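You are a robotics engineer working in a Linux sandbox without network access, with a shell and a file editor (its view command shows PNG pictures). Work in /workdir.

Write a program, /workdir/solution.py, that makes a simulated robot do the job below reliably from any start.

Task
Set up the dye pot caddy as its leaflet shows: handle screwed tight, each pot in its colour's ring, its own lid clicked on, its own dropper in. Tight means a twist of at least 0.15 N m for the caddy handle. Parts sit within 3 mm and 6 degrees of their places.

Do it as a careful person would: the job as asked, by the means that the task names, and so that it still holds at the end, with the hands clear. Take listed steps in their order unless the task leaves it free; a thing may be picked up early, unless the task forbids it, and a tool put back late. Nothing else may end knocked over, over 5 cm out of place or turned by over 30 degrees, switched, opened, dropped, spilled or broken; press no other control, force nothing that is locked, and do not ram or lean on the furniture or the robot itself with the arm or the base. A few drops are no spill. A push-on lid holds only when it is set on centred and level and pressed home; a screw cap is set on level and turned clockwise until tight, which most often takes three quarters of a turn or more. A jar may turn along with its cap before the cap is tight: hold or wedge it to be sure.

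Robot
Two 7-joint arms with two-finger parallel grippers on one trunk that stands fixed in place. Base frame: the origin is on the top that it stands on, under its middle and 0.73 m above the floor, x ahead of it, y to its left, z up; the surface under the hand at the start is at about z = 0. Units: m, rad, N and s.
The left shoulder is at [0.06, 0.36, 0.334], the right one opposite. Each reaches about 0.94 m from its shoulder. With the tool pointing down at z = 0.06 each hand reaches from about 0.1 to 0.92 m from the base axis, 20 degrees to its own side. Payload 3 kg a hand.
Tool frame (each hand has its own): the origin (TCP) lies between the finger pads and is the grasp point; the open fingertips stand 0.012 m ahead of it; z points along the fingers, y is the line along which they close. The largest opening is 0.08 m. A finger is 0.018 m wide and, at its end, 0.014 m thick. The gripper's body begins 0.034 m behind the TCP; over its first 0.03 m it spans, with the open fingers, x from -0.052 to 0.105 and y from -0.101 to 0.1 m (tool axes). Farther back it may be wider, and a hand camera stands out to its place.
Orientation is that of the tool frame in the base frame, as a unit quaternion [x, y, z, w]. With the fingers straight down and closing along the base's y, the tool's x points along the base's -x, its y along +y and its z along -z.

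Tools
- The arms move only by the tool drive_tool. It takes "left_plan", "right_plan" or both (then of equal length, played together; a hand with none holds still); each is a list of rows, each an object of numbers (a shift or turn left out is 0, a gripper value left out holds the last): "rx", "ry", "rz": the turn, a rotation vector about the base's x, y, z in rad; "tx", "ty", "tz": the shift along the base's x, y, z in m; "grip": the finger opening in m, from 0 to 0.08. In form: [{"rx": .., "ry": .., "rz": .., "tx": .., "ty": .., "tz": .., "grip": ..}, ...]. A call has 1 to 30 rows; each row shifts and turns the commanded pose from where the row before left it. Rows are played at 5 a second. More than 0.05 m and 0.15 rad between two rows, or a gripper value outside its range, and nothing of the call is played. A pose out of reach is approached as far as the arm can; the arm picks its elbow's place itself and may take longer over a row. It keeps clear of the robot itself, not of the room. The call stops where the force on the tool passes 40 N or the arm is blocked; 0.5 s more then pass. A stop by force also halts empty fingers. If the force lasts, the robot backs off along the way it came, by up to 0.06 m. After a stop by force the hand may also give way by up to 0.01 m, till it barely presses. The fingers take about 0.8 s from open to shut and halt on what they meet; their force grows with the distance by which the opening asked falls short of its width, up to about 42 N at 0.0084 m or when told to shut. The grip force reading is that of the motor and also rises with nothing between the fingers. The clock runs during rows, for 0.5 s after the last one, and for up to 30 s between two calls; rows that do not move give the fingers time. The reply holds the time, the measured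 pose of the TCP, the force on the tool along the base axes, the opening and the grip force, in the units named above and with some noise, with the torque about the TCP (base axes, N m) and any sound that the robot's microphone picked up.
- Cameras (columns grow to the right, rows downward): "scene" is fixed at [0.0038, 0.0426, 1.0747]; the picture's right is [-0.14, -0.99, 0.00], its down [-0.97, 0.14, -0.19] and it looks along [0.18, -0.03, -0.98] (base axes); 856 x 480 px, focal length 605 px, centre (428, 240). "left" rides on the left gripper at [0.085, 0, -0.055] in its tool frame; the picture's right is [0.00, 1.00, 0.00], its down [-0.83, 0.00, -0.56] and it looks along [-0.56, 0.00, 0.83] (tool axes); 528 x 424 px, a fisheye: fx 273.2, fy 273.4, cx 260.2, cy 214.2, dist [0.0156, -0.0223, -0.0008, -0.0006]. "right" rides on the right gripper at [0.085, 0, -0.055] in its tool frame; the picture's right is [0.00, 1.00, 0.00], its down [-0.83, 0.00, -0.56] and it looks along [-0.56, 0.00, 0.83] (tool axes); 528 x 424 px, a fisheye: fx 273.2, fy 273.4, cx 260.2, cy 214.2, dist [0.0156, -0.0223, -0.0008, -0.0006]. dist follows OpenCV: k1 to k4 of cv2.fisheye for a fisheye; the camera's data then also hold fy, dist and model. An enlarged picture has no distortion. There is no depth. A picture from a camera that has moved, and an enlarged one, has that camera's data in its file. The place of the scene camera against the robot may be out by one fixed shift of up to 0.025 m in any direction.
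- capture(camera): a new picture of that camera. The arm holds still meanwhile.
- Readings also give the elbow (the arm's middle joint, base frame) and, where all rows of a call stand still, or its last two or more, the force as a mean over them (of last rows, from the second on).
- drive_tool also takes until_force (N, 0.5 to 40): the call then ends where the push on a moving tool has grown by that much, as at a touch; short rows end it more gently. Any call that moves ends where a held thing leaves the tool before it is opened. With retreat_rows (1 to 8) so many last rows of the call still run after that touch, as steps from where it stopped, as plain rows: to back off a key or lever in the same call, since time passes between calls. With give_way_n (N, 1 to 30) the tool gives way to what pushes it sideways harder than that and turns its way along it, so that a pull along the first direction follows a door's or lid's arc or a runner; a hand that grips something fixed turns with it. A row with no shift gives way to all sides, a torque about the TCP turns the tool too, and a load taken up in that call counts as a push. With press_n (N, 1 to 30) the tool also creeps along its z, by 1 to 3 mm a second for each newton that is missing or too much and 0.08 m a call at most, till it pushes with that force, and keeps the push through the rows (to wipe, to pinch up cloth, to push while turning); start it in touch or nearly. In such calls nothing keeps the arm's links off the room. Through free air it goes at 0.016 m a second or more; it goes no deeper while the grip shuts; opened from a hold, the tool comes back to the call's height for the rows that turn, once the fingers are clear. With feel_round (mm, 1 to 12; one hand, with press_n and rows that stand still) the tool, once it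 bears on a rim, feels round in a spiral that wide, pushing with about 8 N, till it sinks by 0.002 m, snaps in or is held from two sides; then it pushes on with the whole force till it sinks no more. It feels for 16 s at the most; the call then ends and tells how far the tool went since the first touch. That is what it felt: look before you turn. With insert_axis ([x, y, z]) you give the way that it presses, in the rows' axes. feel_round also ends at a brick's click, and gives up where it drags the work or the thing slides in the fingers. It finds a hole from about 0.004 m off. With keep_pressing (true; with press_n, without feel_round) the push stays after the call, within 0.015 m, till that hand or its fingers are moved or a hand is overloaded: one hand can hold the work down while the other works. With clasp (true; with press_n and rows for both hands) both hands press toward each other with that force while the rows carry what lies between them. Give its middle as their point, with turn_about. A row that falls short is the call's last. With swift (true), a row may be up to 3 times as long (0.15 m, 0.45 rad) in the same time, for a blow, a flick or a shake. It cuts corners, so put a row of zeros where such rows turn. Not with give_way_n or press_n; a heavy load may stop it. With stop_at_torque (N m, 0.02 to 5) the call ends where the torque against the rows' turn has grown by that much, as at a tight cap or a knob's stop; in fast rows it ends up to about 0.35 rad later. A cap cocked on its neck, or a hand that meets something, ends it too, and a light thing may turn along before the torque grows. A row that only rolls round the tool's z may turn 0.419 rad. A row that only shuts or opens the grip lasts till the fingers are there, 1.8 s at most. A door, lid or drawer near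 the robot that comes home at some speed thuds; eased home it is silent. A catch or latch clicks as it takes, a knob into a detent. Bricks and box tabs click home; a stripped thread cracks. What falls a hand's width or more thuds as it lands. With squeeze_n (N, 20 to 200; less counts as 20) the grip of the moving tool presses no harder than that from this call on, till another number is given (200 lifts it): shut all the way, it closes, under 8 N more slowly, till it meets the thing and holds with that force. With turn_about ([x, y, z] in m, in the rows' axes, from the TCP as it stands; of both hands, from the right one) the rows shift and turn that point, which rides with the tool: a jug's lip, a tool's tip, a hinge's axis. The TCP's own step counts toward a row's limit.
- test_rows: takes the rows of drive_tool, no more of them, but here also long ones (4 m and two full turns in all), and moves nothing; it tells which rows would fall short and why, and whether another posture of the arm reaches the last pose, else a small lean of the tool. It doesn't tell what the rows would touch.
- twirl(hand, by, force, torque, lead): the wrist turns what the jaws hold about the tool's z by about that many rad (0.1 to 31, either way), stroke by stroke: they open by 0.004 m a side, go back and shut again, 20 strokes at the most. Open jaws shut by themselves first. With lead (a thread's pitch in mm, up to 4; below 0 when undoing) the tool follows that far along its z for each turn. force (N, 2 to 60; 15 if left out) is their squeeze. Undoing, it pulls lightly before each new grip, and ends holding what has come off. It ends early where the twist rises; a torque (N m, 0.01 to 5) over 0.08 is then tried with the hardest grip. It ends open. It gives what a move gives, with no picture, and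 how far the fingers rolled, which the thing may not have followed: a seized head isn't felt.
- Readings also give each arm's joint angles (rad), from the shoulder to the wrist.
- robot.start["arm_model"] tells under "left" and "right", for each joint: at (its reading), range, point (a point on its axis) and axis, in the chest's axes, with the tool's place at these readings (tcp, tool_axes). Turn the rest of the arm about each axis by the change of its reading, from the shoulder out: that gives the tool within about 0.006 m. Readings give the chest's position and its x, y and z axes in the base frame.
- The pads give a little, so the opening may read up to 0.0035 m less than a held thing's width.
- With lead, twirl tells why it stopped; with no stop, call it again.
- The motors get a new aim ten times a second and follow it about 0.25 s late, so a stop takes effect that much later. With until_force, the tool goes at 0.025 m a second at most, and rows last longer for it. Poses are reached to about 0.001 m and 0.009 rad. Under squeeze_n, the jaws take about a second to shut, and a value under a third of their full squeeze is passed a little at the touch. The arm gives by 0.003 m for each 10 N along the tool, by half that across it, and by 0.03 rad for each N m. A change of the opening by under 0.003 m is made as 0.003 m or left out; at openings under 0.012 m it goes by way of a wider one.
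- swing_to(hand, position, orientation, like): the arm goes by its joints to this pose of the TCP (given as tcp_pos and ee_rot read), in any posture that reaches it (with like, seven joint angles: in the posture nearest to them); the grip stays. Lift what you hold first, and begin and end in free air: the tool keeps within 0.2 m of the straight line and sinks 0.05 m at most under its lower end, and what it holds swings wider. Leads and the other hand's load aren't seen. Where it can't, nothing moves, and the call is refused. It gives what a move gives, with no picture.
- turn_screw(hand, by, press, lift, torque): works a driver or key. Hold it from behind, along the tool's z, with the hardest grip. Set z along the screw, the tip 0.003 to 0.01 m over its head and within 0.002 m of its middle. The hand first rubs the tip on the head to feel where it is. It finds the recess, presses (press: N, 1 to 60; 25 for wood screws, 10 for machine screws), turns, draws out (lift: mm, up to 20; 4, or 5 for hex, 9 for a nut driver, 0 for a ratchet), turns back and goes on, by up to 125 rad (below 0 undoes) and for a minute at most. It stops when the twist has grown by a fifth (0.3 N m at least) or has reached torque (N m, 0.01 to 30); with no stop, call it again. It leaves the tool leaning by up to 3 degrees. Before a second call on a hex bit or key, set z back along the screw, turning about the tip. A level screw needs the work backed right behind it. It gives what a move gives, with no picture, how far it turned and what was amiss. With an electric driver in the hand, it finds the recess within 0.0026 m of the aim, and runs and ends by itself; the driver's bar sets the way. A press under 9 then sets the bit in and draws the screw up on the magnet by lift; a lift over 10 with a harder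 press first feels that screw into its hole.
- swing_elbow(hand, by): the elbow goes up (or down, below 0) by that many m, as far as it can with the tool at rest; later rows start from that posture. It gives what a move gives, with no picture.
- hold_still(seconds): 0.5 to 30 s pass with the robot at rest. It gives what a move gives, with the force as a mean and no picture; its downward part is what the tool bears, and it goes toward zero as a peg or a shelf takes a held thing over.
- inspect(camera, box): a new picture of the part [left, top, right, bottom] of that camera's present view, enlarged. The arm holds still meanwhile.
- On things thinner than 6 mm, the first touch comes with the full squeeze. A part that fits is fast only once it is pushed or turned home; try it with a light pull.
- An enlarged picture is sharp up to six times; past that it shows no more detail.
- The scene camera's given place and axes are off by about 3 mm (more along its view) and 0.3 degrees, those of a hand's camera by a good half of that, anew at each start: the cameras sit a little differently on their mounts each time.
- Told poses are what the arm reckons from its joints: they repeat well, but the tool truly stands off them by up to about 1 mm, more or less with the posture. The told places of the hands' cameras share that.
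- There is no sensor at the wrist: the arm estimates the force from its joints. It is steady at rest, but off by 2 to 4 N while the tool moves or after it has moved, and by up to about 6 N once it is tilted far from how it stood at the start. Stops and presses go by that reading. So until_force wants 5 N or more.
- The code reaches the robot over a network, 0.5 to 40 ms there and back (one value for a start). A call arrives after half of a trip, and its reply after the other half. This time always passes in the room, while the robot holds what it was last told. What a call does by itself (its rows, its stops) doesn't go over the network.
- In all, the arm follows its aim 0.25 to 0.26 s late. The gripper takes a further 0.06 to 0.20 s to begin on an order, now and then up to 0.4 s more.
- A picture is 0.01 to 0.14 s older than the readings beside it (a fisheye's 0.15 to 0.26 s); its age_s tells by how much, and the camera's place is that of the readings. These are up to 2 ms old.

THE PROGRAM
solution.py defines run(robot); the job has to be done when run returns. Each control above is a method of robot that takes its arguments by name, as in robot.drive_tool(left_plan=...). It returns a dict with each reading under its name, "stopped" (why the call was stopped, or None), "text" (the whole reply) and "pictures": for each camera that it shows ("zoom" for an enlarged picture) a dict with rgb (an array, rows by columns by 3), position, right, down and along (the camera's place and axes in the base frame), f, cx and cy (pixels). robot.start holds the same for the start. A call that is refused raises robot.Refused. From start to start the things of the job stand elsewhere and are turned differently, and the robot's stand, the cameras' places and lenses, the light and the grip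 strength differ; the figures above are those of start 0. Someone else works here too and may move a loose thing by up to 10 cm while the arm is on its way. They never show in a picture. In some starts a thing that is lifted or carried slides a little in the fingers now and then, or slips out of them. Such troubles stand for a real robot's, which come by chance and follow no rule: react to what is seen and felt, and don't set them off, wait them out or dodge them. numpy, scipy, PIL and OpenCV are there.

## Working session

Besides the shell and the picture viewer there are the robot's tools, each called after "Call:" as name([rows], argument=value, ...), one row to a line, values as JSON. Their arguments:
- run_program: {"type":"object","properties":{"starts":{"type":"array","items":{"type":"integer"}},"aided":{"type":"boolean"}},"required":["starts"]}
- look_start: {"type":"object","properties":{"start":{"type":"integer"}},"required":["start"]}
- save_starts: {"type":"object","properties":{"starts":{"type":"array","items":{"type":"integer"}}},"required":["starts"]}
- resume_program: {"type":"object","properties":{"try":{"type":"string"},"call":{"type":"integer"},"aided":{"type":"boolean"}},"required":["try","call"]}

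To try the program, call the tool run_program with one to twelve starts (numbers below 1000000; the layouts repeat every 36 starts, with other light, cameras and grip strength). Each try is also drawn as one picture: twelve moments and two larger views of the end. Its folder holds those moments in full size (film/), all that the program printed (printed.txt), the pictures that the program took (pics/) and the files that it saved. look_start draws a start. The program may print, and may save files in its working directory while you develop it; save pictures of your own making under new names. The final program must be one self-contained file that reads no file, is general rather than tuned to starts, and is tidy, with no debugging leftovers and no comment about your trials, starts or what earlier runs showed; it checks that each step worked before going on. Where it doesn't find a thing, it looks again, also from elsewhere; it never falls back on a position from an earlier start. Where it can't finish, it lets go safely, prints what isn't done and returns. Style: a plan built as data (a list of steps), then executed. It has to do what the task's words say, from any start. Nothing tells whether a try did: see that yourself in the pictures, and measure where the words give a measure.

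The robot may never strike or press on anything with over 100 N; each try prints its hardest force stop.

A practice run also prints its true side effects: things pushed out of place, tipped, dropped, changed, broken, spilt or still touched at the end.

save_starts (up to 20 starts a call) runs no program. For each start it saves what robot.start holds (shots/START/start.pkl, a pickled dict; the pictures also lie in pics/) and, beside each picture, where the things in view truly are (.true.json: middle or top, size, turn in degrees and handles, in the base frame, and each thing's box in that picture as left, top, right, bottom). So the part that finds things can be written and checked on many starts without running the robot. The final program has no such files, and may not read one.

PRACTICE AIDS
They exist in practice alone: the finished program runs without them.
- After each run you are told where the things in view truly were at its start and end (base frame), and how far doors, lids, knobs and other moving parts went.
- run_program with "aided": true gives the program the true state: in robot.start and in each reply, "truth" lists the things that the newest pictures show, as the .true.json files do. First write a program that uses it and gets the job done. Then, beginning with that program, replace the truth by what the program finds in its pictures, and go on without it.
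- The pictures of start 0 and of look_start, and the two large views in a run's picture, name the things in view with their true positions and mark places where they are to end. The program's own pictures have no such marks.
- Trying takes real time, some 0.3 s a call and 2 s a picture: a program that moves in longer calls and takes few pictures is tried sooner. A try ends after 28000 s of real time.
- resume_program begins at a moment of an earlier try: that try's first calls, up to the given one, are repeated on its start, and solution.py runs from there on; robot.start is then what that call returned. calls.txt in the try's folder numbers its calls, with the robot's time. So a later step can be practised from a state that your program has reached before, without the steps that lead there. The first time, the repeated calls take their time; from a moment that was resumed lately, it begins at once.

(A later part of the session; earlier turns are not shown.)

```bash
cd /workdir && cat dev/parts/40_world.py dev/parts/50_body.py
```

```text
# -------------------------------------------------------------------------- what stands on the table

def solid(centre, top, half=(0., 0.), radius=0., yaw=0., taper=0.):
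    """A rounded box that stands on the table; with taper it narrows upward like a tent."""
    return [centre[0], centre[1], np.cos(yaw), np.sin(yaw), *half, radius, top, taper]


def distance_to(solids, points):
    """The distance from each point to the nearest solid, below 0 inside one."""
    x, y, cos, sin, half_u, half_v, radius, top, taper = np.array(solids, np.float32).T
    points = np.asarray(points, np.float32)
    dx, dy, z = points[..., :1] - x, points[..., 1:2] - y, points[..., 2:]
    u = (np.abs(dx * cos + dy * sin) - half_u + taper * z) / np.hypot(1, taper)
    v = np.abs(dy * cos - dx * sin) - half_v
    side = np.hypot(np.maximum(u, 0), np.maximum(v, 0)) + np.minimum(np.maximum(u, v), 0) - radius
    over = z - top
    return (np.hypot(np.maximum(side, 0), np.maximum(over, 0)) + np.minimum(np.maximum(side, over), 0)).min(-1)


def corners_of(one, margin):
    x, y, cos, sin, half_u, half_v, radius, top, taper = one
    rim = ROUND[1::3]
    flats = [(np.sign(rim) * [half_u - taper * z, half_v] + rim * (radius + margin), z) for z in (0, top + margin)]
    return np.concatenate([np.c_[flat @ [[cos, sin], [-sin, cos]] + [x, y], np.full(len(rim), z)] for flat, z in flats])


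def solid_of(part, pose):
    ends = placed(pose, [[0, 0, 0], [0, 0, part.spec.height]])
    radius = part.spec.radius if part.kind != 'handle' or lies(pose) else .019
    top = ends[:, 2].max() + radius * np.sin(lean_of(pose))
    return solid(ends.mean(0), top, (length((ends[1] - ends[0])[:2]) / 2, 0), radius, heading(ends[1] - ends[0]))


def tent(front, half):
    depth = LEAFLET_TOP * np.tan(LEAFLET_LEAN)
    return solid(placed(front, [depth, 0, 0]), LEAFLET_TOP, (depth, half), .003, heading(front[:, 0]),
                 np.tan(LEAFLET_LEAN))


def strange_pixels(picture, known, colours):
    """The pixels of these colours that none of the known solids accounts for."""
    strange = np.uint8(np.max([picture.maps[colour] for colour in colours], 0) > .5)
    for one in known:
        corners = corners_of(one, .008)
        if picture.shows(np.r_[corners, [corners.mean(0)]]).any():
            picture.paint(strange, corners, 0)
    return cv2.morphologyEx(strange, cv2.MORPH_OPEN, np.ones((3, 3)))


def taken_up(pictures, known, palettes, points):
    """For each set of colours: which points lie on strange pixels in nearly all pictures that show them."""
    votes, views = np.zeros((len(palettes), *points.shape[:-1])), 0
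    for picture in pictures:
        shown, pixels = picture.shows(points), picture.project(points).reshape(len(points), -1, 2)
        views += shown
        for vote, colours in zip(votes, palettes):
            strange = cv2.dilate(strange_pixels(picture, known, colours), np.ones((7, 7)))
            vote += shown * picture.sample(strange, pixels).reshape(shown.shape)
    return (votes > .7 * views) & (votes > 0)


class World:
    """Where the parts, the caddy, the leaflet and all other things are."""

    def __init__(self):
        self.handle = Part('handle', 'wood')
        self.parts = [self.handle] + [Part(kind, colour) for kind in ('pot', 'lid', 'dropper') for colour in COLOURS]
        self.caddy = self.leaflet = self.block = None
        self.others = [solid((.4, 0), .15, (.4, 1.2)), solid((.65, 0), .28, (.22, 1.2))]    # till they are seen

    def part(self, kind, colour):
        return next(part for part in self.parts if (part.kind, part.colour) == (kind, colour))

    def caddy_model(self, colours=COLOURS):
        return [(colour, stack(part.kind for part in self.parts if part.home and part.colour == colour),
                 pose_of([*RINGS[colour], 0])) for colour in colours]

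    def place_of(self, part):
        """The pose of a part when it is home."""
        return self.caddy @ pose_of([*RINGS.get(part.colour, (0, 0)), part.spec.seat])

    def known(self, but=()):
        solids = [solid_of(part, self.place_of(part) if part.home else part.pose) for part in self.parts
                  if part not in but and (part.home or part.pose is not None)]
        if self.caddy is not None:
            solids.append(solid(self.caddy[:, 3], BOARD_TOP, (BOARD_HALF, BOARD_HALF), yaw=heading(self.caddy[:, 0])))
        if self.leaflet is not None:
            solids.append(tent(self.leaflet, LEAFLET_HALF))
        return solids

    def solids(self, but=()):
        wall = None if self.leaflet is None else solid((self.leaflet[0, 3] + LEAFLET_TO_WALL + .5, 0), 2., (.5, 2.))
        return self.known(but) + self.others + ROBOT_STAND + [one for one in (self.block, wall) if one]

    def under(self, part):
        """The parts that are home in the same ring."""
        return [one for one in self.parts if one.home and one.colour == part.colour and one is not part]

    def read(self, pictures):
        """Find everything anew in pictures of the whole table. Gives the parts that were not found."""
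        def best(found, earlier):
            weight, pose = max(found, key=lambda one: one[0], default=(0, None))
            return pose if weight > .15 else earlier

        def open_to_parts(pose):
            point = pose[:3, 3] * [1, 1, 0]
            return -.2 < point[0] < .8 and abs(point[1]) < .8 and distance_to(closed, point) > 0

        self.leaflet = best(search(pictures, LEAFLET, np.eye(4), lambda pose: pose[0, 0] > .7), self.leaflet)
        closed = ROBOT_STAND[:1] + ([] if self.leaflet is None else [tent(self.leaflet, LEAFLET_HALF)])
        self.caddy = best(search(pictures, self.caddy_model(), np.eye(4), open_to_parts), self.caddy)
        loose = [part for part in self.parts if not part.home]
        if self.caddy is None or self.leaflet is None:
            return loose
        for part in loose:
            part.pose = None
        closed = self.known()
        found = [(weight * likely, pose, part) for part in loose for rest, likely in part.rests()
                 for weight, pose in search(pictures, part.model, rest, open_to_parts)]
        for weight, pose, part in sorted(found, key=lambda one: -one[0]):
            if weight > .15 and part.pose is None and distance_to(self.known(), part.middle(pose)) > .004:
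                part.pose = pose
        waiting = [part.pose[:2, 3] for part in loose if part.spec.tube and part.pose is not None and not part.lying]
        if len(waiting) == len(COLOURS):
            centre, sides, angle = cv2.minAreaRect(np.float32(waiting))
            self.block = solid(centre, BLOCK_TOP, np.array(sides) / 2 + BLOCK_RIM, yaw=angle * DEG)
        self.others = self.leaflets_beside(pictures)
        self.others += self.clutter(pictures)
        return [part for part in loose if part.pose is None]

    def leaflets_beside(self, pictures):
        """Tents for the leaflets of other jobs, which stand in one row with ours."""
        tents = []
        for side in (1, -1):
            across, height = np.meshgrid(side * np.arange(LEAFLET_HALF + .06, .9, .01), np.arange(.03, .22, .01))
            points = self.leaflet[:3, 3] + np.stack([height * np.tan(LEAFLET_LEAN), across, height], -1)
            drawn = np.flatnonzero(taken_up(pictures, self.known(), [COLOURS], points)[0].sum(0) > 1)
            edge = across[0, drawn[0] if len(drawn) else -1]
            tents.append(tent(pose_of(self.leaflet[:3, 3] + [0, edge + side * .35, 0]), .4))
        return tents

    def clutter(self, pictures):
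        """Boxes round all other coloured things."""
        step, known, boxes = .01, self.known() + self.others, []
        grid = np.stack(np.meshgrid(np.arange(0, .7, step), np.arange(-.8, .8, step), np.arange(.015, .13, step),
                                    indexing='ij'), -1)
        for taken in taken_up(pictures, known, [(colour,) for colour in COLOURS + ('other',)], grid):
            tops = (taken * grid[..., 2]).max(-1)
            for level in (.01, .05, .09):
                count, labels = cv2.connectedComponents(np.uint8(tops > level))
                for cells in (labels == label for label in range(1, count)):
                    if taken[cells].sum() > 3:
                        centre, sides, angle = cv2.minAreaRect(np.float32(grid[..., 0, :2][cells]))
                        top = min(tops[cells].max(), level + .04) + step / 2
                        boxes.append(solid(centre, top, np.array(sides) / 2, step / 4, angle * DEG))
        return boxes


# -------------------------------------------------------------------------------- the robot's body

# The right arm; the left one is its mirror image at the same joint readings.
SHOULDER, UPPER_ARM, FOREARM, TO_TCP = np.array([[.06, -.36, .334], [.0825, 0, .316], [-.0825, 0, .384],
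                                                 [-.088, 0, .207]])
CHAIN = ((SHOULDER, 2), (0, 1), (0, 2), (UPPER_ARM, 1), (FOREARM, 2), (0, 1), (TO_TCP, 2))    # offset, axis
LOWEST = np.array([-2.80, -1.66, -2.80, .75, -2.20, -.40, -3.58])
HIGHEST = np.array([2.80, 1.66, 2.80, 2.99, 2.20, 2.20, 2.01])
EASY = np.array([.3, .1, 0., 2.2, 0., .8, -.8])
HIGH = np.array([0., -.3, 0., 2., 0., 1.44, 0.])
PARKED = np.array([0., -.35, -1.1, 1.8, -.3, 1.45, 0.])
FINGERS_DOWN = np.diag([-1., 1., -1.])
CAMERA = np.array([.085, 0, -.055])


def beads(a, b, count, radius):
    return np.c_[np.linspace(a, b, count), np.full(count, radius)]


# Balls (x, y, z, radius) that cover the links, each in the frame of its joint.
ARM_BALLS = {
    1: beads((0, -.07, 0), (0, .07, 0), 3, .07),
    2: beads((0, 0, .08), (.03, 0, .26), 4, .075),
    3: np.r_[beads((0, -.06, 0), (0, .06, 0), 2, .075), beads((-.0825, 0, .08), (-.0825, 0, .3), 4, .072)],
    4: beads((0, -.055, 0), (0, .055, 0), 3, .068),
    5: beads((-.088, 0, -.035), (-.088, 0, .085), 5, .053),
}
HAND_BALLS = np.r_[
    beads((0, -.082, -.054), (0, .082, -.054), 11, .021), beads((0, -.072, -.080), (0, .072, -.080), 7, .033),
    beads((.011, -.094, -.043), (.011, .094, -.043), 2, .01), beads((-.011, -.094, -.043), (-.011, .094, -.043), 2, .01),
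    beads((0, -.07, -.125), (0, .07, -.125), 3, .035), beads((-.038, 0, -.066), (-.038, 0, -.078), 2, .018),
    beads((.05, 0, -.085), (.07, 0, -.08), 2, .012), [(.09, 0, -.074, .024)]]
FINGER_BALLS = np.array([(0, .007, .003, .0105), (0, .011, -.012, .012), (0, .018, -.026, .013)])
# The foot and the bracket of the mast, and the arms' bases with the room that the robot keeps round them.
ROBOT_STAND = [solid((0, 0), .07, radius=.055), solid((-.031, 0), .115, (.099, .028), .01)] + [
    one for y in (.36, -.36) for one in (solid((.021, y), .148, (.049, .007), .088), solid((.06, y), .35, radius=.076))]
MAST_BALLS = beads((-.01, 0, .1), (-.17, 0, .85), 20, .045)


def mirrored(hand, poses):
    signs = np.array([1, 1 if hand == 'right' else -1, 1, 1])
    return poses * signs * signs[:, None]


def link_poses(hand, joints):
    """The frames of the seven joints, the last of them the tool's, for a batch of postures."""
    pose, poses = np.eye(4), []
    for angles, (offset, axis) in zip(np.atleast_2d(joints).T, CHAIN):
        step = np.tile(pose_of(offset), (len(angles), 1, 1))
        step[:, :3, :3] = (about_y if axis == 1 else about_z)(angles)
        pose = pose @ step
        poses.append(pose)
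    return mirrored(hand, np.array(poses))


def within_limits(joints):
    return ((joints > LOWEST) & (joints < HIGHEST)).all(-1)


def strain(joints):
    """How awkward postures are: far from the easy one, or near the end of a joint's range."""
    room = np.minimum(joints - LOWEST, HIGHEST - joints)
    return ((joints - EASY) ** 2 @ [.1, .15, .2, .1, .2, .1, .02]) + (ramp(room, .3, 0) ** 2).sum(-1) * .6


def postures(hand, tool):
    """All postures that put the tool at a pose, one for each step of the last joint."""
    tool = mirrored(hand, tool)
    q7 = np.arange(LOWEST[6], HIGHEST[6], .03)
    flange = tool[:3, :3] @ about_z(-q7)
    to_wrist = tool[:3, 3] - flange @ TO_TCP - SHOULDER
    upper, fore, found = length(UPPER_ARM), length(FOREARM), []
    with np.errstate(invalid='ignore'):
        q4 = (np.arctan2(UPPER_ARM[0], UPPER_ARM[2]) - np.arctan2(FOREARM[0], FOREARM[2])
              + np.arccos((length(to_wrist) ** 2 - upper ** 2 - fore ** 2) / (2 * upper * fore)))
        in_forearm, in_flange = about_y(-q4) @ UPPER_ARM + FOREARM, np.einsum('nji,nj->ni', flange, to_wrist)
        swing = np.arccos(in_forearm[:, 2] / np.hypot(in_flange[:, 0], in_flange[:, 2]))
        for wrist, side in itertools.product((1, -1), repeat=2):
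            q6 = (np.arctan2(-in_flange[:, 0], in_flange[:, 2]) + wrist * swing + 2) % (2 * np.pi) - 2
            turned = np.einsum('nij,nj->ni', about_y(q6), in_flange)
            q5 = np.arctan2(turned[:, 1], -turned[:, 0])
            arm = flange @ about_y(-q6) @ about_z(-q5) @ about_y(-q4)
            found.append(np.c_[np.arctan2(side * arm[:, 1, 2], side * arm[:, 0, 2]), side * np.arccos(arm[:, 2, 2]),
                               np.arctan2(side * arm[:, 2, 1], -side * arm[:, 2, 0]), q4, q5, q6, q7])
        found = np.concatenate(found)
        return found[within_limits(found)]


def follow(hand, joints, tools):
    """The postures reached by moving the tool to nearby poses with the least joint motion, and which are good."""
    tools = mirrored(hand, tools)
    for _ in range(5):
        frames = link_poses('right', joints)
        turn = Rotation.from_matrix(tools[..., :3, :3] @ frames[6, :, :3, :3].swapaxes(1, 2)).as_rotvec()
        miss = np.c_[tools[..., :3, 3] - frames[6, :, :3, 3], .3 * turn]
        axes = np.array([frame[:, :3, axis] for frame, (_, axis) in zip(frames, CHAIN)])
        slopes = np.concatenate([np.cross(axes, frames[6, :, :3, 3] - frames[..., :3, 3]), .3 * axes], -1).swapaxes(0, 1)
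        joints = joints + (slopes @ np.linalg.solve(slopes.swapaxes(1, 2) @ slopes + 1e-4 * np.eye(6), miss[..., None]))[..., 0]
    return joints, (length(miss) < .001) & within_limits(joints)


def moved_balls(frames, balls):
    centres = balls[:, :3] @ frames[:, :3, :3].swapaxes(1, 2) + frames[:, None, :3, 3]
    return np.concatenate([centres, np.broadcast_to(balls[:, 3:], centres[..., :1].shape)], -1)


def finger_balls(gap):
    one = FINGER_BALLS + [0, gap / 2, 0, 0]
    return np.r_[one, one * [1, -1, 1, 1]]


def load_balls(part, in_hand):
    spec = part.spec
    heights = np.linspace(.01, spec.height - .01, 1 + int(spec.height / .014))
    radii = [max(spec.radius_at(height + np.array([-.01, 0, .01]))) for height in heights]
    return np.c_[placed(in_hand, np.outer(heights, UP)), radii]


def apart(ones, others):
    """The least distance between two sets of balls."""
    between = ones[..., :, None, :].astype(np.float32) - (others * [1, 1, 1, -1])[..., None, :, :].astype(np.float32)
    return (length(between[..., :3]) - between[..., 3]).min((-1, -2))


class Room:
    """The free room round one arm, while the other one stands still."""

    def __init__(self, hand, solids, other_joints, gap, load=np.zeros((0, 4))):
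        self.hand, self.solids = hand, solids
        self.tips = np.r_[finger_balls(gap), load]
        other = link_poses(HANDS[1 - HANDS.index(hand)], other_joints)
        self.fixed = np.concatenate([MAST_BALLS] + [moved_balls(other[k], balls)[0] for k, balls in ARM_BALLS.items()]
                                    + [moved_balls(other[6], np.array([(0, 0, -.06, .13)]))[0]])

    def of_hand(self, tools):
        balls = moved_balls(tools, np.r_[self.tips, HAND_BALLS])
        over_table = (balls[..., 2] - balls[..., 3])[:, 2 * len(FINGER_BALLS):].min(1)
        return np.minimum((distance_to(self.solids, balls[..., :3]) - balls[..., 3]).min(1), over_table)

    def of_arm(self, joints):
        frames = link_poses(self.hand, joints)
        links = [moved_balls(frames[k], balls) for k, balls in ARM_BALLS.items()]
        near, far = np.concatenate(links[:2], 1), np.concatenate(links[2:], 1)
        end = np.concatenate(links[3:] + [moved_balls(frames[6], np.r_[HAND_BALLS[::2], HAND_BALLS[-1:], self.tips])], 1)
        return np.min([self.of_hand(frames[6]), apart(end, near), apart(np.concatenate([near, far, end], 1), self.fixed),
                       (np.minimum(distance_to(self.solids, far[..., :3]), far[..., 2]) - far[..., 3]).min(1)], 0)
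```

```bash
cd /workdir && cat dev/parts/60_motion.py dev/parts/80_plan.py
```

```text
# ---------------------------------------------------------------------------------- planning moves

@dataclass
class Grasp:
    """A way to hold a part as it rests."""
    tools: np.ndarray       # tool poses that hold it alike, at different angles round its axis
    opening: float
    width: float
    penalty: float


@dataclass
class Stance:
    """A way to bring the tool to a part or a place: it swings to a look-out and goes straight on from there."""
    hand: str
    path: np.ndarray        # tool poses from the look-out to the contact
    joints: np.ndarray      # posture at the look-out
    cost: float
    grasp: Grasp = None


def tool_pose(point, yaw, tilt):
    """Fingers down, then tilted (above 0 the camera rises) and turned."""
    return pose_of(point, about_z(yaw) @ FINGERS_DOWN @ about_y(tilt))


def kept_above(tool, level, opening):
    """The tool drawn back till its open fingertips clear a level."""
    lowest = tool[2, 3] - np.abs(tool[2, :3]) @ [.009, opening / 2 + .01, .012]
    back = UP if abs(tool[2, 1]) < .01 else tool[:3, 2] / tool[2, 2]
    return shifted(tool, back * max(level + .0015 - lowest, 0))


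def grasps(part):
    """The ways to hold a part, the best first: from above if it stands, across its axis if it lies."""
    spec, pose, found = part.spec, part.pose, []
    if not part.lying:
        point, ledge = placed(pose, UP * spec.grip), pose[2, 3] + spec.ledge
        for tilt in TILTS:
            tools = [kept_above(tool_pose(point, yaw, tilt), ledge, spec.opening) for yaw in YAWS]
            found.append(Grasp(np.array(tools), spec.opening, spec.width, 2.5 * abs(tilt)))
        return found
    for height, side, tilt in itertools.product((spec.grip, *spec.lying_grips), (1, -1), LYING_TILTS):
        width, axis = spec.width + 2 * (spec.radius_at(height) - spec.radius_at(spec.grip)), pose[:3, 2] * [1, 1, 0]
        level = tool_pose(placed(pose, UP * height), heading(side * axis), tilt)
        tools = [kept_above(pose_of(level[:3, 3], turn_by(axis * roll) @ level[:3, :3]), 0, width + .018)
                 for roll in ROLLS]
        tools = [tool for tool in tools if length(tool[:3, 3] - level[:3, 3]) < .0075]
        if tools and apart(HAND_BALLS, load_balls(part, np.linalg.inv(level) @ pose)) > .002:
            found.append(Grasp(np.array(tools), width + .018, width, 1.5 * (LYING_TILTS[0] - side * tilt)))
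    return sorted(found, key=lambda grasp: grasp.penalty)


def path_to(contact, way, aside=0.):
    """Poses from a look-out to the contact; aside takes the look-out away from its camera's side."""
    away = np.cross(contact[:3, 1], UP) * aside
    return np.array([shifted(contact, way * share + away * out)
                     for share, out in ((1, 1), (1, 0), (.55, 0), (.25, 0), (0, 0))])


def placing_paths(part, in_hand, place):
    """Paths that set a held part on a place, with a look-out from which the part hides nothing of it."""
    contact = place @ np.linalg.inv(in_hand)
    eye, rise = placed(contact, CAMERA) - place[:3, 3], max(LOOK_OUT - contact[2, 3], .06)
    out, (radius, low) = length(eye[:2]), part.spec.profile[0]
    drop = eye[2] + rise - (part.spec.entry - part.spec.seat)
    aside = np.clip(out + RING_RADIUS - drop * (out - radius - .006) / max(eye[2] - low, .01), 0, .07)
    spins = [pose_of(place[:3, 3], about_z(yaw)) @ pose_of(-place[:3, 3]) for yaw in YAWS]
    return [np.array([path_to(spin @ contact, UP * rise, out) for spin in spins[:1 if lies(place) else None]])
            for out in (aside, 0.)]


def stances(room, room_to_arrive, paths):
    """The feasible ways to follow one of these paths, the best first."""
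    if not len(paths):
        return []
    hand = room.hand
    paths = paths[room.of_hand(paths[:, -1]) > TIGHT]
    options = []
    for number, path in enumerate(paths):
        found = postures(hand, path[-1])
        found = found[np.argsort(strain(found))]
        for _ in range(3):
            if len(found):
                options.append((number, found[0]))
                found = found[length(found - found[0]) > .7]
    if not options:
        return []
    paths, joints = paths[[number for number, _ in options]], np.array([posture for _, posture in options])
    good, clear, worst = np.ones(len(joints), bool), 1., 0.
    for tools in paths.swapaxes(0, 1)[::-1]:
        joints, reached = follow(hand, joints, tools)
        good, clear, worst = good & reached, np.minimum(clear, room.of_arm(joints)), np.maximum(worst, strain(joints))
    good &= (clear > TIGHT) & (room_to_arrive.of_arm(joints) > .012)
    costs = worst + 2 * ramp(clear, .025, TIGHT) ** 2
    return [Stance(hand, paths[k], joints[k], costs[k]) for k in np.argsort(costs) if good[k]]


def swing_is_clear(room, a, b, margin_at):
    """Whether the arm can go evenly by its joints from a to b, within the bounds that a swing has."""
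    coarse = np.linspace(a, b, 9)
    tools = link_poses(room.hand, coarse)[6]
    points, line = tools[:, :3, 3], tools[-1, :3, 3] - tools[0, :3, 3]
    along = np.clip((points - points[0]) @ line / (line @ line + 1e-9), 0, 1)
    if (length(points - points[0] - along[:, None] * line).max() > .16
            or points[:, 2].min() < points[[0, -1], 2].min() - .035
            or tools[:, 2, 2].max() > tools[[0, -1], 2, 2].max() + .3):
        return False
    way = length(np.diff(points, axis=0)).sum() + .12 * np.abs(b - a)[4:].sum()
    fine = np.linspace(a, b, 2 + int(way / .015))
    return all((room.of_arm(joints) > margin_at(joints)).all() for joints in (coarse, fine))


def waypoints(room, ends, margin, count):
    """Clear postures to go by: over both ends, round them, and at random between and above them."""
    found, raised, random = [], ends, np.random.default_rng(count)
    for _ in range(3):
        raised, reached = follow(room.hand, raised, link_poses(room.hand, raised)[6] + pose_of(UP * .06) - np.eye(4))
        found += list(raised[reached])
    between = ends[0] + np.clip(random.uniform(-.3, 1.3, (3 * count, 1)), 0, 1) * (ends[1] - ends[0])
    high = np.c_[between[:, 0] + between[:, 2], np.tile(HIGH[1:6], (3 * count, 1)), between[:, 6]]
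    more = between + random.random((3 * count, 1)) ** 2 * (high - between) + random.normal(0, .2, (3 * count, 7))
    more = more[within_limits(more)]
    return np.array(found + list(more[room.of_arm(more) > margin + .01][:count])).reshape(-1, 7)


def route(room, start, goal, refused=()):
    """Postures to swing through from start to goal, clear of everything and without the refused swings."""
    def margin_at(joints):
        """Close to an end that is tight, less room has to do."""
        away = length(link_poses(room.hand, joints)[6][:, None, :3, 3] - end_points)
        return np.minimum(margin, (slack + 8 * margin * (away + .05 * length(joints[:, None] - ends))).min(1))

    def passable(a, b):
        return (all(length(np.r_[a, b] - swing) > .3 for swing in refused) and swing_is_clear(room, a, b, margin_at))

    ends = np.array([start, goal])
    end_points, slack = link_poses(room.hand, ends)[6][:, :3, 3], room.of_arm(ends) - .003
    for margin, count in ((.025, 40), (.015, 100), (.007, 120)):
        nodes = np.r_[ends, waypoints(room, ends, margin, count)]
        costs = length((nodes[:, None] - nodes) * [1, 1, 1, 1, .5, .5, .3]) + .4
        np.fill_diagonal(costs, 0)
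        queue, ways = [(0., 0., 0, 0)], {}
        while queue:
            _, cost, node, before = heapq.heappop(queue)
            if node not in ways and (node == 0 or passable(nodes[before], nodes[node])):
                ways[node] = ways[before] + [node] if node else []
                if node == 1:
                    return nodes[ways[1]]
                for after in set(range(len(nodes))) - set(ways):
                    total = cost + costs[node, after]
                    heapq.heappush(queue, (total + costs[after, 1], total, after, node))
    raise Blocked('there is no clear way for the arm')


# ------------------------------------------------------------------------------ the robot's controls

class Arms:
    """The robot's calls, and the readings that they last gave."""

    def __init__(self, robot):
        self.robot, self.now, self.heard, self.cameras = robot, robot.start, [], {}

    def call(self, name, **arguments):
        try:
            reply = getattr(self.robot, name)(**arguments)
        except self.robot.Refused as refusal:
            raise Blocked(f'{name} was refused: {refusal}') from None
        if 'left_tcp_pos' in reply:
            self.now = reply
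        if reply.get('heard'):
            self.heard.append(str(reply['heard']))
        return reply

    def tool(self, hand):
        return pose_of(self.now[hand + '_tcp_pos'], Rotation.from_quat(self.now[hand + '_ee_rot']).as_matrix())

    def joints(self, hand):
        return np.array(self.now[hand + '_joint angles'])

    def gap(self, hand):
        return self.now[hand + '_finger_gap']

    def push(self, hand):
        """How hard the tool presses down."""
        return self.now[hand + '_force'][2]

    def rows_to(self, hand, goal, step=.03):
        tool = self.tool(hand)
        move = np.r_[goal[:3, 3] - tool[:3, 3], turn_between(tool, goal)]
        count = int(min(27, 1 + max(length(move[:3]) / step, length(move[3:]) / .08)))
        return [dict(zip(('tx', 'ty', 'tz', 'rx', 'ry', 'rz'), map(float, move / count)))] * count

    def drive(self, hand, rows, **options):
        """Play rows; tells why they were stopped, if they were."""
        return self.call('drive_tool', **{hand + '_plan': rows}, **options)['stopped']

    def miss(self, hand, goal):
        """How far the tool is from a pose, a turn counted at the end of a held part."""
        tool = self.tool(hand)
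        return max(length(goal[:3, 3] - tool[:3, 3]), .06 * length(turn_between(tool, goal)))

    def glide(self, hand, goal, within=.003):
        """Move the tool straight to a pose through free air."""
        for _ in range(3):
            if self.miss(hand, goal) < within:
                return
            stopped = self.drive(hand, self.rows_to(hand, goal) + [{}] * 3)
            if stopped:
                raise Trouble(stopped)
        if self.miss(hand, goal) > .003:
            raise Blocked('the arm falls short')

    def feel(self, hand, goal, force):
        """Move the tool slowly toward a pose till it meets something."""
        return self.drive(hand, self.rows_to(hand, goal, .004) + [{}] * 2, until_force=force)

    def press(self, hand, force, **options):
        return self.drive(hand, [{}] * 6, press_n=force, insert_axis=[0, 0, -1], **options)

    def ease(self, hand):
        """Take the load off a tool that presses down."""
        if self.push(hand) > 5:
            self.drive(hand, [{'tz': .0003 * (self.push(hand) - 2)}, {}, {}])

    def grip(self, hand, gap, **options):
        if abs(self.gap(hand) - gap) > .003:
            self.drive(hand, [{'grip': gap}, {}], **options)

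    def roll(self, hand, angle, step, **options):
        """Turn the tool about the vertical."""
        count = int(min(28, 1 + abs(angle) / step))
        return self.drive(hand, [{'rz': float(angle / count)}] * count + [{}], **options)

    def check_path(self, hand, path):
        shifts = np.diff(np.r_[[self.tool(hand)[:3, 3]], path[:, :3, 3]], axis=0)
        rows = [dict(zip(('tx', 'ty', 'tz'), map(float, shift))) for shift in shifts]
        if self.call('test_rows', **{hand + '_plan': rows}).get(hand + ' hand would fall short'):
            raise Blocked('the arm would fall short')

    def swing(self, hand, joints):
        goal = link_poses(hand, joints)[6, 0]
        stopped = self.call('swing_to', hand=hand, position=goal[:3, 3].tolist(), like=joints.tolist(),
                            orientation=Rotation.from_matrix(goal[:3, :3]).as_quat().tolist())['stopped']
        if stopped:
            raise Trouble(stopped)

    def picture(self, hand, of=None):
        """A new picture: the whole view, or enlarged round some points. The first one calibrates the camera."""
        if of is None:
            self.call('hold_still', seconds=.5)
            data = self.call('capture', camera=hand)['pictures'][hand]
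        else:
            data = self.call('inspect', camera=hand, box=self.box_round(hand, of))['pictures']['zoom']
        tool, gap = self.tool(hand), self.gap(hand)
        if hand not in self.cameras:
            white = white_of(data['rgb'])
            first = Picture(data, white, tool, gap)
            self.cameras[hand] = first, white, eye_error_of([first])
        _, white, eye_error = self.cameras[hand]
        return Picture(data, white, tool, gap, eye_error)

    def box_round(self, hand, points):
        first = self.cameras[hand][0]
        pixels = first.project(placed(first.tool @ np.linalg.inv(self.tool(hand)), points))
        half = np.clip(np.ptp(pixels, axis=0).max() / 2 + 15, 60, 190)
        middle = np.clip((pixels.min(0) + pixels.max(0)) / 2, half, first.size - half)
        return [int(edge) for edge in (*middle - half, *middle + half)]



# ---------------------------------------------------------------------------------------- the plan

@dataclass(eq=False)
class Step:
    stage: int          # the stages are taken in their order; within one, the order is free
    words: str
    action: object
    failures: int = 0
    done: bool = False


def plan_for(job):
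    """The leaflet's steps."""
    world = job.world
    plan = [Step(0, 'look over the table', job.start),
            Step(1, 'stand the handle on its stud', partial(job.fit_part, world.handle)),
            Step(2, 'screw the handle tight', job.tighten)]
    for stage, kind, words in ((3, 'pot', 'set the {} in its ring'), (4, 'lid', 'click the {} on'),
                               (5, 'dropper', 'put the {} in')):
        plan += [Step(stage, words.format(part), partial(job.fit_part, part))
                 for part in world.parts if part.kind == kind]
    return plan


def execute(job, plan):
    """Take the steps till all are done or one keeps failing. After trouble, everything is looked at anew."""
    upset = False
    while not all(step.done for step in plan):
        step = min((step for step in plan if not step.done), key=lambda step: (step.stage, step.failures))
        if step.failures == ATTEMPTS:
            return
        try:
            if upset and step.stage:
                job.recover()
            step.action()
            step.done, upset = True, False
        except Trouble as trouble:
            print(f'{step.words}: {trouble}')
            step.failures, upset = step.failures + 1, True


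def run(robot):
    job = Job(robot)
    plan = plan_for(job)
    execute(job, plan)
    try:
        job.finish()
    except Trouble as trouble:
        print('The hands are not parked:', trouble)
    for step in plan:
        if not step.done:
            print('NOT DONE:', step.words)
    if all(step.done for step in plan):
        print('The caddy is set up.')
```

```bash
cd /workdir && sed -n 1,290p dev/parts/70_job.py
```

```text
# ----------------------------------------------------------------------------------------- the job

def circles_of(model, pose):
    return np.concatenate([placed(pose @ offset, surface(profile)[2][:, ::6]).reshape(-1, 3)
                           for _, profile, offset in model])


def other_than(hand):
    return HANDS[1 - HANDS.index(hand)]


@dataclass
class Hold:
    """A part between the fingers."""
    part: Part
    grasp: Grasp
    pose: np.ndarray        # in the tool's frame
    origin: np.ndarray      # where it was taken from


class Job:
    """The skills that the steps of the plan are made of."""

    def __init__(self, robot):
        self.arms, self.world = Arms(robot), World()
        self.hand = HANDS[0]                # the hand at work; the other one is parked
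        self.hold = None                    # what that hand holds
        self.opening = .08                  # the finger gap at which it lets go
        self.way_out = None                 # the pose to which it has to go back before it can swing
        self.failed = []                    # hands and postures from which it did not go on well
        self.fresh = False                  # nothing has been touched since the last survey
        self.turned = 0.                    # how far the handle has been screwed

    @property
    def tool(self):
        return self.arms.tool(self.hand)

    # Getting about

    def room(self, hand, gap, but=(), hold=None, parked=True):
        other = PARKED if parked else self.arms.joints(other_than(hand))
        return Room(hand, self.world.solids(but), other, gap, *([load_balls(hold.part, hold.pose)] if hold else []))

    def travel(self, hand, goal):
        """Swing an arm to a posture, round everything that is known."""
        arms, refused = self.arms, []
        room = self.room(hand, arms.gap(hand), hold=self.hold if hand == self.hand else None, parked=False)
        for _ in range(4):
            if np.abs(arms.joints(hand) - goal).max() < (.1 if goal is PARKED else .02):
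                return
            for joints in route(room, arms.joints(hand), goal, refused):
                try:
                    arms.swing(hand, joints)
                except Blocked:
                    refused.append(np.r_[arms.joints(hand), joints])
                self.check_hold()
                if np.abs(arms.joints(hand) - joints).max() > .2:
                    break
            else:
                return
        raise Blocked('the arm does not take the posture asked for')

    def use(self, hand):
        self.travel(other_than(hand), PARKED)
        self.hand = hand

    def untried(self, options):
        return [one for one in options
                if not any(hand == one.hand and length(joints - one.joints) < .4 for hand, joints in self.failed)]

    def take_stance(self, options):
        """Go to the look-out of the best stance that the robot can carry through, if there is one."""
        def cost(stance):
            return stance.cost + .1 * length((stance.joints - self.arms.joints(stance.hand)) * [1, 1, 1, 1, 1, 1, .5])

        for _ in range(4):
            stance = min(self.untried(options), key=cost, default=None)
            if stance is None:
                break
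            self.use(stance.hand)
            if stance.grasp:
                self.opening = stance.grasp.opening
                self.arms.grip(self.hand, self.opening)
            try:
                self.travel(self.hand, stance.joints)
                self.arms.check_path(self.hand, stance.path)
                return stance
            except Blocked:
                self.failed.append((stance.hand, stance.joints))
        return None

    def check_hold(self):
        if self.hold and self.arms.gap(self.hand) < self.hold.grasp.width / 2:
            part, self.hold = self.hold.part, None
            raise Trouble(f'the {part} slipped out of the fingers')

    def glide(self, goal, within=.003):
        try:
            self.arms.glide(self.hand, goal, within)
        finally:
            self.check_hold()

    def back_out(self):
        if self.way_out is not None:
            goal, self.way_out = self.way_out, None
            self.glide(goal, .005)

    # Looking

    def raise_hands(self):
        """From wherever they start, bring the open hands up over everything."""
        for hand in HANDS:
            tool = self.arms.tool(hand)
            self.arms.glide(hand, shifted(tool, UP * max(.38 - tool[2, 3], 0)), .01)
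            self.arms.glide(hand, shifted(self.arms.tool(hand), [min(.5 - tool[0, 3], 0), 0, 0]), .01)

    def look_round(self, views):
        pictures = []
        for hand in (self.hand, other_than(self.hand)):
            self.use(hand)
            self.arms.grip(hand, .08)
            room = self.room(hand, .08)
            for point, yaw, tilt in views:
                found = postures(hand, mirrored(hand, tool_pose(point, yaw * DEG, tilt * DEG)))
                found = found[room.of_arm(found) > .02] if len(found) else found
                if len(found):
                    with suppress(Blocked):
                        self.travel(hand, found[np.argmin(strain(found))])
                        pictures.append(self.arms.picture(hand))
        return pictures

    def survey(self):
        """Look over the whole table with both hands and find everything, from more places where that is needed."""
        pictures = self.look_round(VIEWS)
        if self.world.read(pictures):
            self.world.read(pictures + self.look_round(MORE_VIEWS))
        if self.world.caddy is None or self.world.leaflet is None:
            raise Trouble('the caddy or its leaflet is not in sight')
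        self.fresh = True

    def check_surroundings(self):
        """Make sure that nothing has been put under the hand since the last survey."""
        if self.fresh:
            return
        picture, known = self.arms.picture(self.hand), self.world.known() + self.world.others
        colours = [colour for colour in COLOURS if not self.hold or colour != self.hold.part.colour]
        rows, columns = np.nonzero(strange_pixels(picture, known, colours))
        points = picture.on_level(np.c_[columns, rows], .03)
        if (length((points - picture.tool[:3, 3])[:, :2]) < .15).sum() > 250:
            raise Trouble('something has been moved')

    def close_up(self, model, pose):
        """An enlarged picture of a model; the held part and the handle on the caddy count as in the way."""
        picture, handle = self.arms.picture(self.hand, circles_of(model, pose)), self.world.handle
        if self.hold:
            picture.hide(self.hold.part.whole_model, picture.tool @ self.hold.pose)
        if handle.home:
            picture.hide(handle.model, self.world.place_of(handle))
        return picture

    def look_at(self, part):
        """Measure a loose part from close by. Gives how far it is from where it was thought to be."""
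        pose, picture = part.pose, self.arms.picture(self.hand, circles_of(part.model, part.pose))
        guesses = [pose]
        if part.lying:
            guesses.append(pose_of(2 * part.middle(pose) * [1, 1, 0], about_z(np.pi)) @ pose)
        spread = [.006, .006, .0003, 0, 0, .1 if part.lying else 0]
        fits = [fit([picture], part.model, guess, spread, CLOSE_REACHES, part.middle(guess)) for guess in guesses]
        scores = [agreement(picture, part.model, one, .0009) for one in fits]
        if max(scores) < .4:
            raise Trouble(f'the {part} is not where it was')
        part.pose = fits[np.argmax(scores)]
        return length(placed(part.pose - pose, UP * part.spec.grip))

    def look_in_hand(self):
        """Measure how the held part sits between the fingers; it may have slid or swung there."""
        def fitted(swing, freedom):
            spread = np.array([.001 * freedom, .0003, .001 * freedom, .004, .04 if part.spec.tube or swing else .012, 0])
            guess = tool @ pose_of(0, about_y(swing * DEG)) @ self.hold.pose
            pose = fit([picture], model, guess, np.kron(np.eye(2), tool[:3, :3]) * spread,
                       CLOSE_REACHES[freedom == 1:], tool[:3, 3])
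            return agreement(picture, model, pose, .0005) - .15 * (freedom > 1), pose

        part, model, tool = self.hold.part, self.hold.part.whole_model, self.tool
        picture = self.arms.picture(self.hand, circles_of(model, tool @ self.hold.pose))
        found = [fitted(0, 1)]
        if found[0][0] < .75:
            found += [fitted(swing, 5) for swing in (0, -6, 6, -13, 13, -22, 22)]
        score, pose = max(found, key=lambda one: one[0])
        if score > .4:
            self.hold.pose = np.linalg.inv(tool) @ pose

    def look_at_caddy(self, colours=COLOURS):
        """Measure the caddy from close by, by these rings and what is in them."""
        world, model = self.world, self.world.caddy_model(colours)
        picture = self.close_up(model, world.caddy)
        caddy = fit([picture], model, world.caddy, [.006, .006, .0003, 0, 0, .05 * (len(colours) > 1)], CLOSE_REACHES)
        if agreement(picture, model, caddy, .0009) < .4:
            raise Trouble('the caddy is not where it was')
        world.caddy = caddy
        return picture

    def look_at_place(self, part):
        """Measure the place where a part is to go; a pot has some play in its ring."""
        picture = self.look_at_caddy(COLOURS if part.kind == 'handle' else [part.colour])
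        place = self.world.place_of(part)
        for below in self.world.under(part)[-1:]:
            top = fit([picture], below.model, self.world.place_of(below), [.001, .001, .0003, 0, 0, 0], (.002, .001))
            place[:2, 3] = top[:2, 3]
        return place

    def is_home(self, part):
        """Whether the hand's camera sees a part at its place."""
        place = self.world.place_of(part)
        picture = self.close_up(part.model, place)
        pose = fit([picture], part.model, place, [.001, .001, .0005, .01, .01, 0], (.002, .0015, .001))
        return agreement(picture, part.model, pose, .0009) > .4 and length(part.middle(pose) - part.middle(place)) < .004

    # Choosing how

    def picking(self, part, hand, grasp):
        paths = []
        for tool in grasp.tools:
            if abs(tool[2, 1]) < .01:
                paths.append(path_to(tool, UP * APPROACH))
            if tool[2, 2] > -.99 and (part.lying or not part.spec.tube):
                paths.append(path_to(tool, -APPROACH * tool[:3, 2]))
        paths, solids = np.array(paths), self.world.solids([part])
        if not part.spec.tube:
            balls = load_balls(part, part.pose)
            ways = paths[:, :-1, None, :3, 3] - paths[:, -1:, None, :3, 3]
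            paths = paths[(distance_to(solids, balls[:, :3] + ways) - balls[:, 3]).min((1, 2))
                          > min((distance_to(solids, balls[:, :3]) - balls[:, 3]).min() - .001, TIGHT)]
        return self.untried(stances(self.room(hand, grasp.opening, [part]), self.room(hand, grasp.opening), paths))

    def placing(self, hand, hold, place):
        part = hold.part
        rooms = (self.room(hand, hold.grasp.opening, [part] + self.world.under(part)),
                 self.room(hand, hold.grasp.width, [part], hold))
        with_view, without = placing_paths(part, hold.pose, place)
        return (self.untried(stances(*rooms, with_view))
                or [replace(one, cost=one.cost + 1) for one in self.untried(stances(*rooms, without))])

    def onward(self, part, poses, places, steepest):
        """The first few of these poses on the table from which a part could go on to one of the places."""
        before, found, solids = part.pose, [], self.world.solids([part])
        for part.pose in poses:
            balls = load_balls(part, part.pose)
            if ((distance_to(solids, balls[:, :3]) - balls[:, 3]).min() > .02
                    and self.ways_to(part, places, steepest, enough=1)):
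                found.append(part.pose)
                if len(found) == 4:
                    break
        part.pose = before
        return found

    def free_spots(self, part, avoid=None):
        """Places on the table, in front of the leaflet, to stand a part on for a while; the roomiest first."""
        middle = np.array([.38, self.world.leaflet[1, 3], .01])
        points = middle + [(x, y, 0) for x in np.arange(-.22, .18, .02) for y in np.arange(-.40, .41, .02)]
        points = points if avoid is None else points[length(points - avoid) > .2]
        room = distance_to(self.world.solids([part]), points)
        spots = []
        for point in points[np.argsort(.15 * length((points - middle) * [1, .5, 0]) - np.minimum(room, .11))]:
            if len(spots) < 12 and all(length(point[:2] - spot[:2, 3]) > .07 for spot in spots):
                spots.append(pose_of(point * [1, 1, 0]))
        return self.onward(part, spots, [self.world.place_of(part)], part.spec.steepest)

    def ways_to(self, part, places, steepest=np.pi, enough=np.inf):
        """Stances for taking a part so that it can then be set on one of these places."""
        found = []
        for grasp, hand in itertools.product(grasps(part), HANDS):
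            if not places or len(found) >= enough or grasp.penalty > min([one.cost for one in found], default=np.inf):
                break
            if (np.linalg.inv(grasp.tools[0]) @ part.pose)[2, 2] > -np.cos(steepest):
                continue
            picks = self.picking(part, hand, grasp)
            if not picks:
                continue
            if part.lying:
                picks = [pick for pick in picks if np.allclose(pick.path[-1], picks[0].path[-1])]
            hold = Hold(part, grasp, np.linalg.inv(picks[0].path[-1]) @ part.pose, part.pose)
            for end in itertools.islice(filter(None, (self.placing(hand, hold, place) for place in places)), 1):
                extra = grasp.penalty + end[0].cost + .3 * (hand != self.hand)
                found += [replace(pick, cost=pick.cost + extra, grasp=grasp) for pick in picks]
        return found

    def next_move(self, part):
        """The part to take next on this part's way home, the stances for it, and the spots where it is put down."""
        options = self.ways_to(part, [self.world.place_of(part)], part.spec.steepest)
```

```bash
cd /workdir && sed -n 291,541p dev/parts/70_job.py
```

```text
        if options:
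            return part, options, []
        spots = [] if part.spec.tube else self.free_spots(part)
        options = self.ways_to(part, spots, 70 * DEG)
        if options:
            return part, options, spots
        middle = placed(part.pose, UP * part.spec.height / 2) * [1, 1, 0]
        if part.lying:
            turned = [spot @ pose_of(0, about_z(yaw)) @ shifted(part.pose, -middle)
                      for spot in spots for yaw in YAWS[::6]]
            places = self.onward(part, turned, spots, 70 * DEG)
            options = self.ways_to(part, places)
            if options:
                return part, options, places
        others = [one for one in self.world.parts if one.kind in ('pot', 'lid') and one is not part and not one.home
                  and one.pose is not None and length(one.pose[:3, 3] - middle) < .18]
        for other in sorted(others, key=lambda one: length(one.pose[:3, 3] - middle) - one.spec.height):
            spots = self.free_spots(other, middle)
            options = self.ways_to(other, spots, 70 * DEG)
            if options:
                return other, options, spots
        self.failed.clear()
        raise Blocked(f'the {part} cannot be taken so that it fits its place')

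    # Handling

    def reach(self, part, stance):
        """Bring the open fingers from the look-out round a part. Tells whether it lies as was thought."""
        def path():
            moved, point = part.pose @ np.linalg.inv(planned), stance.path[-1, :3, 3]
            return pose_of(placed(moved, point), about_z(heading(moved[:, 0]))) @ pose_of(-point) @ stance.path

        arms, planned = self.arms, part.pose
        if self.look_at(part) > .015:
            return False
        self.fresh, self.way_out = False, path()[0]
        self.glide(path()[2], .001)
        for _ in range(2):
            if arms.miss(self.hand, path()[-1]) > .003:
                arms.feel(self.hand, path()[-1], 9)
        if arms.miss(self.hand, path()[-1]) > .003:
            raise Trouble(f'the fingers met something on the way to the {part}')
        if self.look_at(part) > .008:
            return False
        self.glide(path()[-1], .0015)
        return True

    def take(self, part, options):
        """Try to pick a part up."""
        stance = self.take_stance(options)
        if stance is None:
            return
        self.check_surroundings()
        self.failed.append((stance.hand, stance.joints))
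        if self.reach(part, stance):
            pose = np.linalg.inv(self.tool) @ part.pose
            self.arms.grip(self.hand, 0, squeeze_n=part.spec.squeeze)
            if abs(self.arms.gap(self.hand) - stance.grasp.width) > .004:
                raise Trouble(f'the fingers did not close on the {part}')
            pose[1, 3] -= placed(pose, UP * np.linalg.inv(pose)[2, 3])[1]
            self.hold, part.pose = Hold(part, stance.grasp, pose, part.pose), None
        self.failed.pop()
        self.back_out()
        if self.hold:
            self.look_in_hand()

    def tool_for(self, place):
        """The tool's pose, turned no more than needed, that sets the held part on a place."""
        now = self.tool @ self.hold.pose
        across = np.cross(now[:3, 2], place[:3, 2])
        turn = turn_by(across / np.sinc(np.arctan2(length(across), now[:3, 2] @ place[:3, 2]) / np.pi))
        return pose_of(place[:3, 3], turn @ now[:3, :3]) @ np.linalg.inv(self.hold.pose)

    def height_over(self, place):
        return (self.tool @ self.hold.pose)[2, 3] - place[2, 3]

    def lower(self, place, entry):
        """Bring the held part over a place, then down by feel; entry is how high over it the first touch can be."""
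        self.fresh, self.way_out = False, shifted(self.tool_for(place), UP * self.height_over(place))
        self.glide(self.way_out, .006)
        if self.hold.part.spec.tube:    # its pale tip stands out best just above the colour of the lid
            self.glide(shifted(self.tool_for(place), UP * (entry + .014)))
            self.look_in_hand()
        self.glide(shifted(self.tool_for(place), UP * (entry + .009)), .0008)
        self.arms.feel(self.hand, shifted(self.tool_for(place), UP * -.006), 7)
        self.check_hold()

    def let_go(self):
        """Open the fingers and draw them off the part."""
        self.hold = None
        self.arms.ease(self.hand)
        tool = self.tool
        upright = tool[2, 2] < -np.cos(42 * DEG) and abs(tool[2, 1]) < .1
        self.way_out = shifted(tool, APPROACH * (UP if upright else -tool[:3, 2]))
        self.arms.grip(self.hand, self.opening)
        self.back_out()

    def put_down(self, places):
        """Set the held part on one of these places on the table."""
        part = self.hold.part
        for place in places:
            if self.take_stance(self.placing(self.hand, self.hold, place)):
                self.check_surroundings()
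                self.look_in_hand()
                self.lower(place, BLOCK_TOP if part.spec.tube and not lies(place) else .002)
                if self.height_over(place) > .004:
                    self.arms.feel(self.hand, shifted(self.tool_for(place), UP * -.006), 10)
                if self.height_over(place) < .012:
                    part.pose = place
                    return self.let_go()
                self.back_out()
        raise Blocked(f'there is no room to put the {part} down')

    def put_back(self):
        self.fresh = True
        part = self.hold.part
        self.put_down([self.hold.origin] + ([] if part.spec.tube else self.free_spots(part)))

    def fetch(self, part):
        """Get a part into a hand that can bring it home, by way of free spots where that is needed."""
        for _ in range(12):
            if part.pose is None:
                raise Trouble(f'the {part} is not in sight')
            taken, options, spots = self.next_move(part)
            self.take(taken, options)
            if self.hold and not spots:
                return
            if self.hold:
                self.put_down(spots)
                self.failed.clear()
        raise Blocked(f'the {part} cannot be taken so that it fits its place')

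    def seat(self, part, place, feel_round):
        """Push the held part home and tell whether it is: a lid by its click, the others by their depth."""
        def home():
            self.check_hold()
            if part.kind == 'lid':
                return any('snap' in sound for sound in self.arms.heard)
            return self.height_over(place) < min(depth / 2, .007)

        depth = part.spec.entry - part.spec.seat
        self.arms.heard.clear()
        self.lower(place, depth)
        if part.spec.tube and self.height_over(place) > depth - .02:
            return False
        pushes = (18, 27) if part.kind == 'lid' else (7,)
        for force in pushes:
            if not home():
                self.arms.press(self.hand, force)
        if feel_round and not part.spec.tube and not home():
            self.arms.press(self.hand, pushes[0], feel_round=4)
        return home()

    def free_turn(self, room, way):
        """How far the wrist can turn the tool, clockwise (way = -1) or back (way = 1)."""
        sign = way if self.hand == 'left' else -way
        joints = self.arms.joints(self.hand) + np.outer(np.arange(.1, 5, .1) * sign, np.eye(7)[6])
        free = (room.of_arm(joints) > .008) & (joints[:, 6] > LOWEST[6] + .3) & (joints[:, 6] < HIGHEST[6] - .3)
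        return .1 * np.cumprod(free).sum()

    def stroke(self, knob, angle, step):
        """Grip the knob, press on it and turn it clockwise. Tells whether the twist ended the turn."""
        arms, spec = self.arms, self.world.handle.spec
        self.glide(tool_pose(knob, heading(self.tool[:, 1]) - np.pi / 2, 0), .001)
        arms.grip(self.hand, 0, squeeze_n=spec.squeeze)
        if abs(arms.gap(self.hand) - spec.width) > .004:
            raise Trouble('the fingers did not close on the handle')
        arms.press(self.hand, 12)
        before = arms.joints(self.hand)
        stopped = arms.roll(self.hand, -angle, step, press_n=12, stop_at_torque=TWIST)
        self.turned += abs(arms.joints(self.hand) - before)[6]
        arms.ease(self.hand)
        return 'torque' in (stopped or '')

    # The steps

    def start(self):
        self.raise_hands()
        self.survey()

    def fit_part(self, part):
        if not self.hold:
            self.fetch(part)
        for attempt in range(3):
            if not self.take_stance(self.placing(self.hand, self.hold, self.world.place_of(part))):
                raise Blocked(f'the arm cannot bring the {part} to its place')
            self.check_surroundings()
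            self.look_in_hand()
            if self.seat(part, self.look_at_place(part), feel_round=attempt > 0):
                part.home = True
                self.failed.clear()
                self.let_go()
                if part.kind != 'handle':
                    self.is_home(part)
                return
            self.back_out()
        raise Trouble(f'the {part} does not go home')

    def tighten(self):
        """Screw the handle down, stroke by stroke, till two strokes running end at the full twist."""
        arms, handle = self.arms, self.world.handle
        if not handle.home:
            self.fit_part(handle)
        handle.pose = self.world.place_of(handle)
        grasp = grasps(handle)[0]
        stance = self.take_stance([replace(one, cost=one.cost + .3 * (hand != self.hand), grasp=grasp)
                                   for hand in HANDS for one in self.picking(handle, hand, grasp)])
        if not stance:
            raise Blocked('no arm reaches the handle on the caddy')
        self.look_at_caddy()
        knob = placed(self.world.place_of(handle), UP * (handle.spec.grip - .003))
        self.way_out = pose_of(knob + UP * APPROACH, stance.path[-1, :3, :3])
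        self.glide(shifted(self.way_out, UP * -.04), .001)
        arms.feel(self.hand, shifted(self.way_out, UP * -APPROACH), 9)
        room, tight, early = self.room(self.hand, .05, [handle]), 0, 0
        while tight < 2:
            arms.grip(self.hand, .05)
            if not tight:
                arms.roll(self.hand, self.free_turn(room, 1), .4)
            self.way_out = shifted(self.tool, UP * APPROACH)
            if self.turned > 2 * THREAD:
                handle.home, self.turned = False, 0.
                raise Trouble('the handle turns and turns without getting tight')
            left = THREAD - 1.5 - self.turned
            angle, step = (1., .06) if tight else (left, .25) if left > .5 else (2.8, .1)
            tight = tight + 1 if self.stroke(knob, min(angle, self.free_turn(room, -1), 4.5), step) else 0
            if tight and self.turned < THREAD / 2 and early < 2:    # cocked on its thread: undo it
                arms.roll(self.hand, min(self.turned + .5, self.free_turn(room, 1)), .2)
                tight, early, self.turned = 0, early + 1, 0.
        arms.grip(self.hand, .05)
        self.way_out = shifted(self.tool, UP * APPROACH)
        self.back_out()
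        self.look_at_caddy()

    def withdraw(self):
        """Back out of wherever the hand is, and empty it."""
        if not self.hold:
            self.arms.grip(self.hand, max(self.arms.gap(self.hand), self.opening))
        self.back_out()
        if self.hold:
            self.put_back()

    def recover(self):
        self.withdraw()
        self.survey()

    def finish(self):
        self.withdraw()
        for hand in (self.hand, other_than(self.hand)):
            self.travel(hand, PARKED)
```

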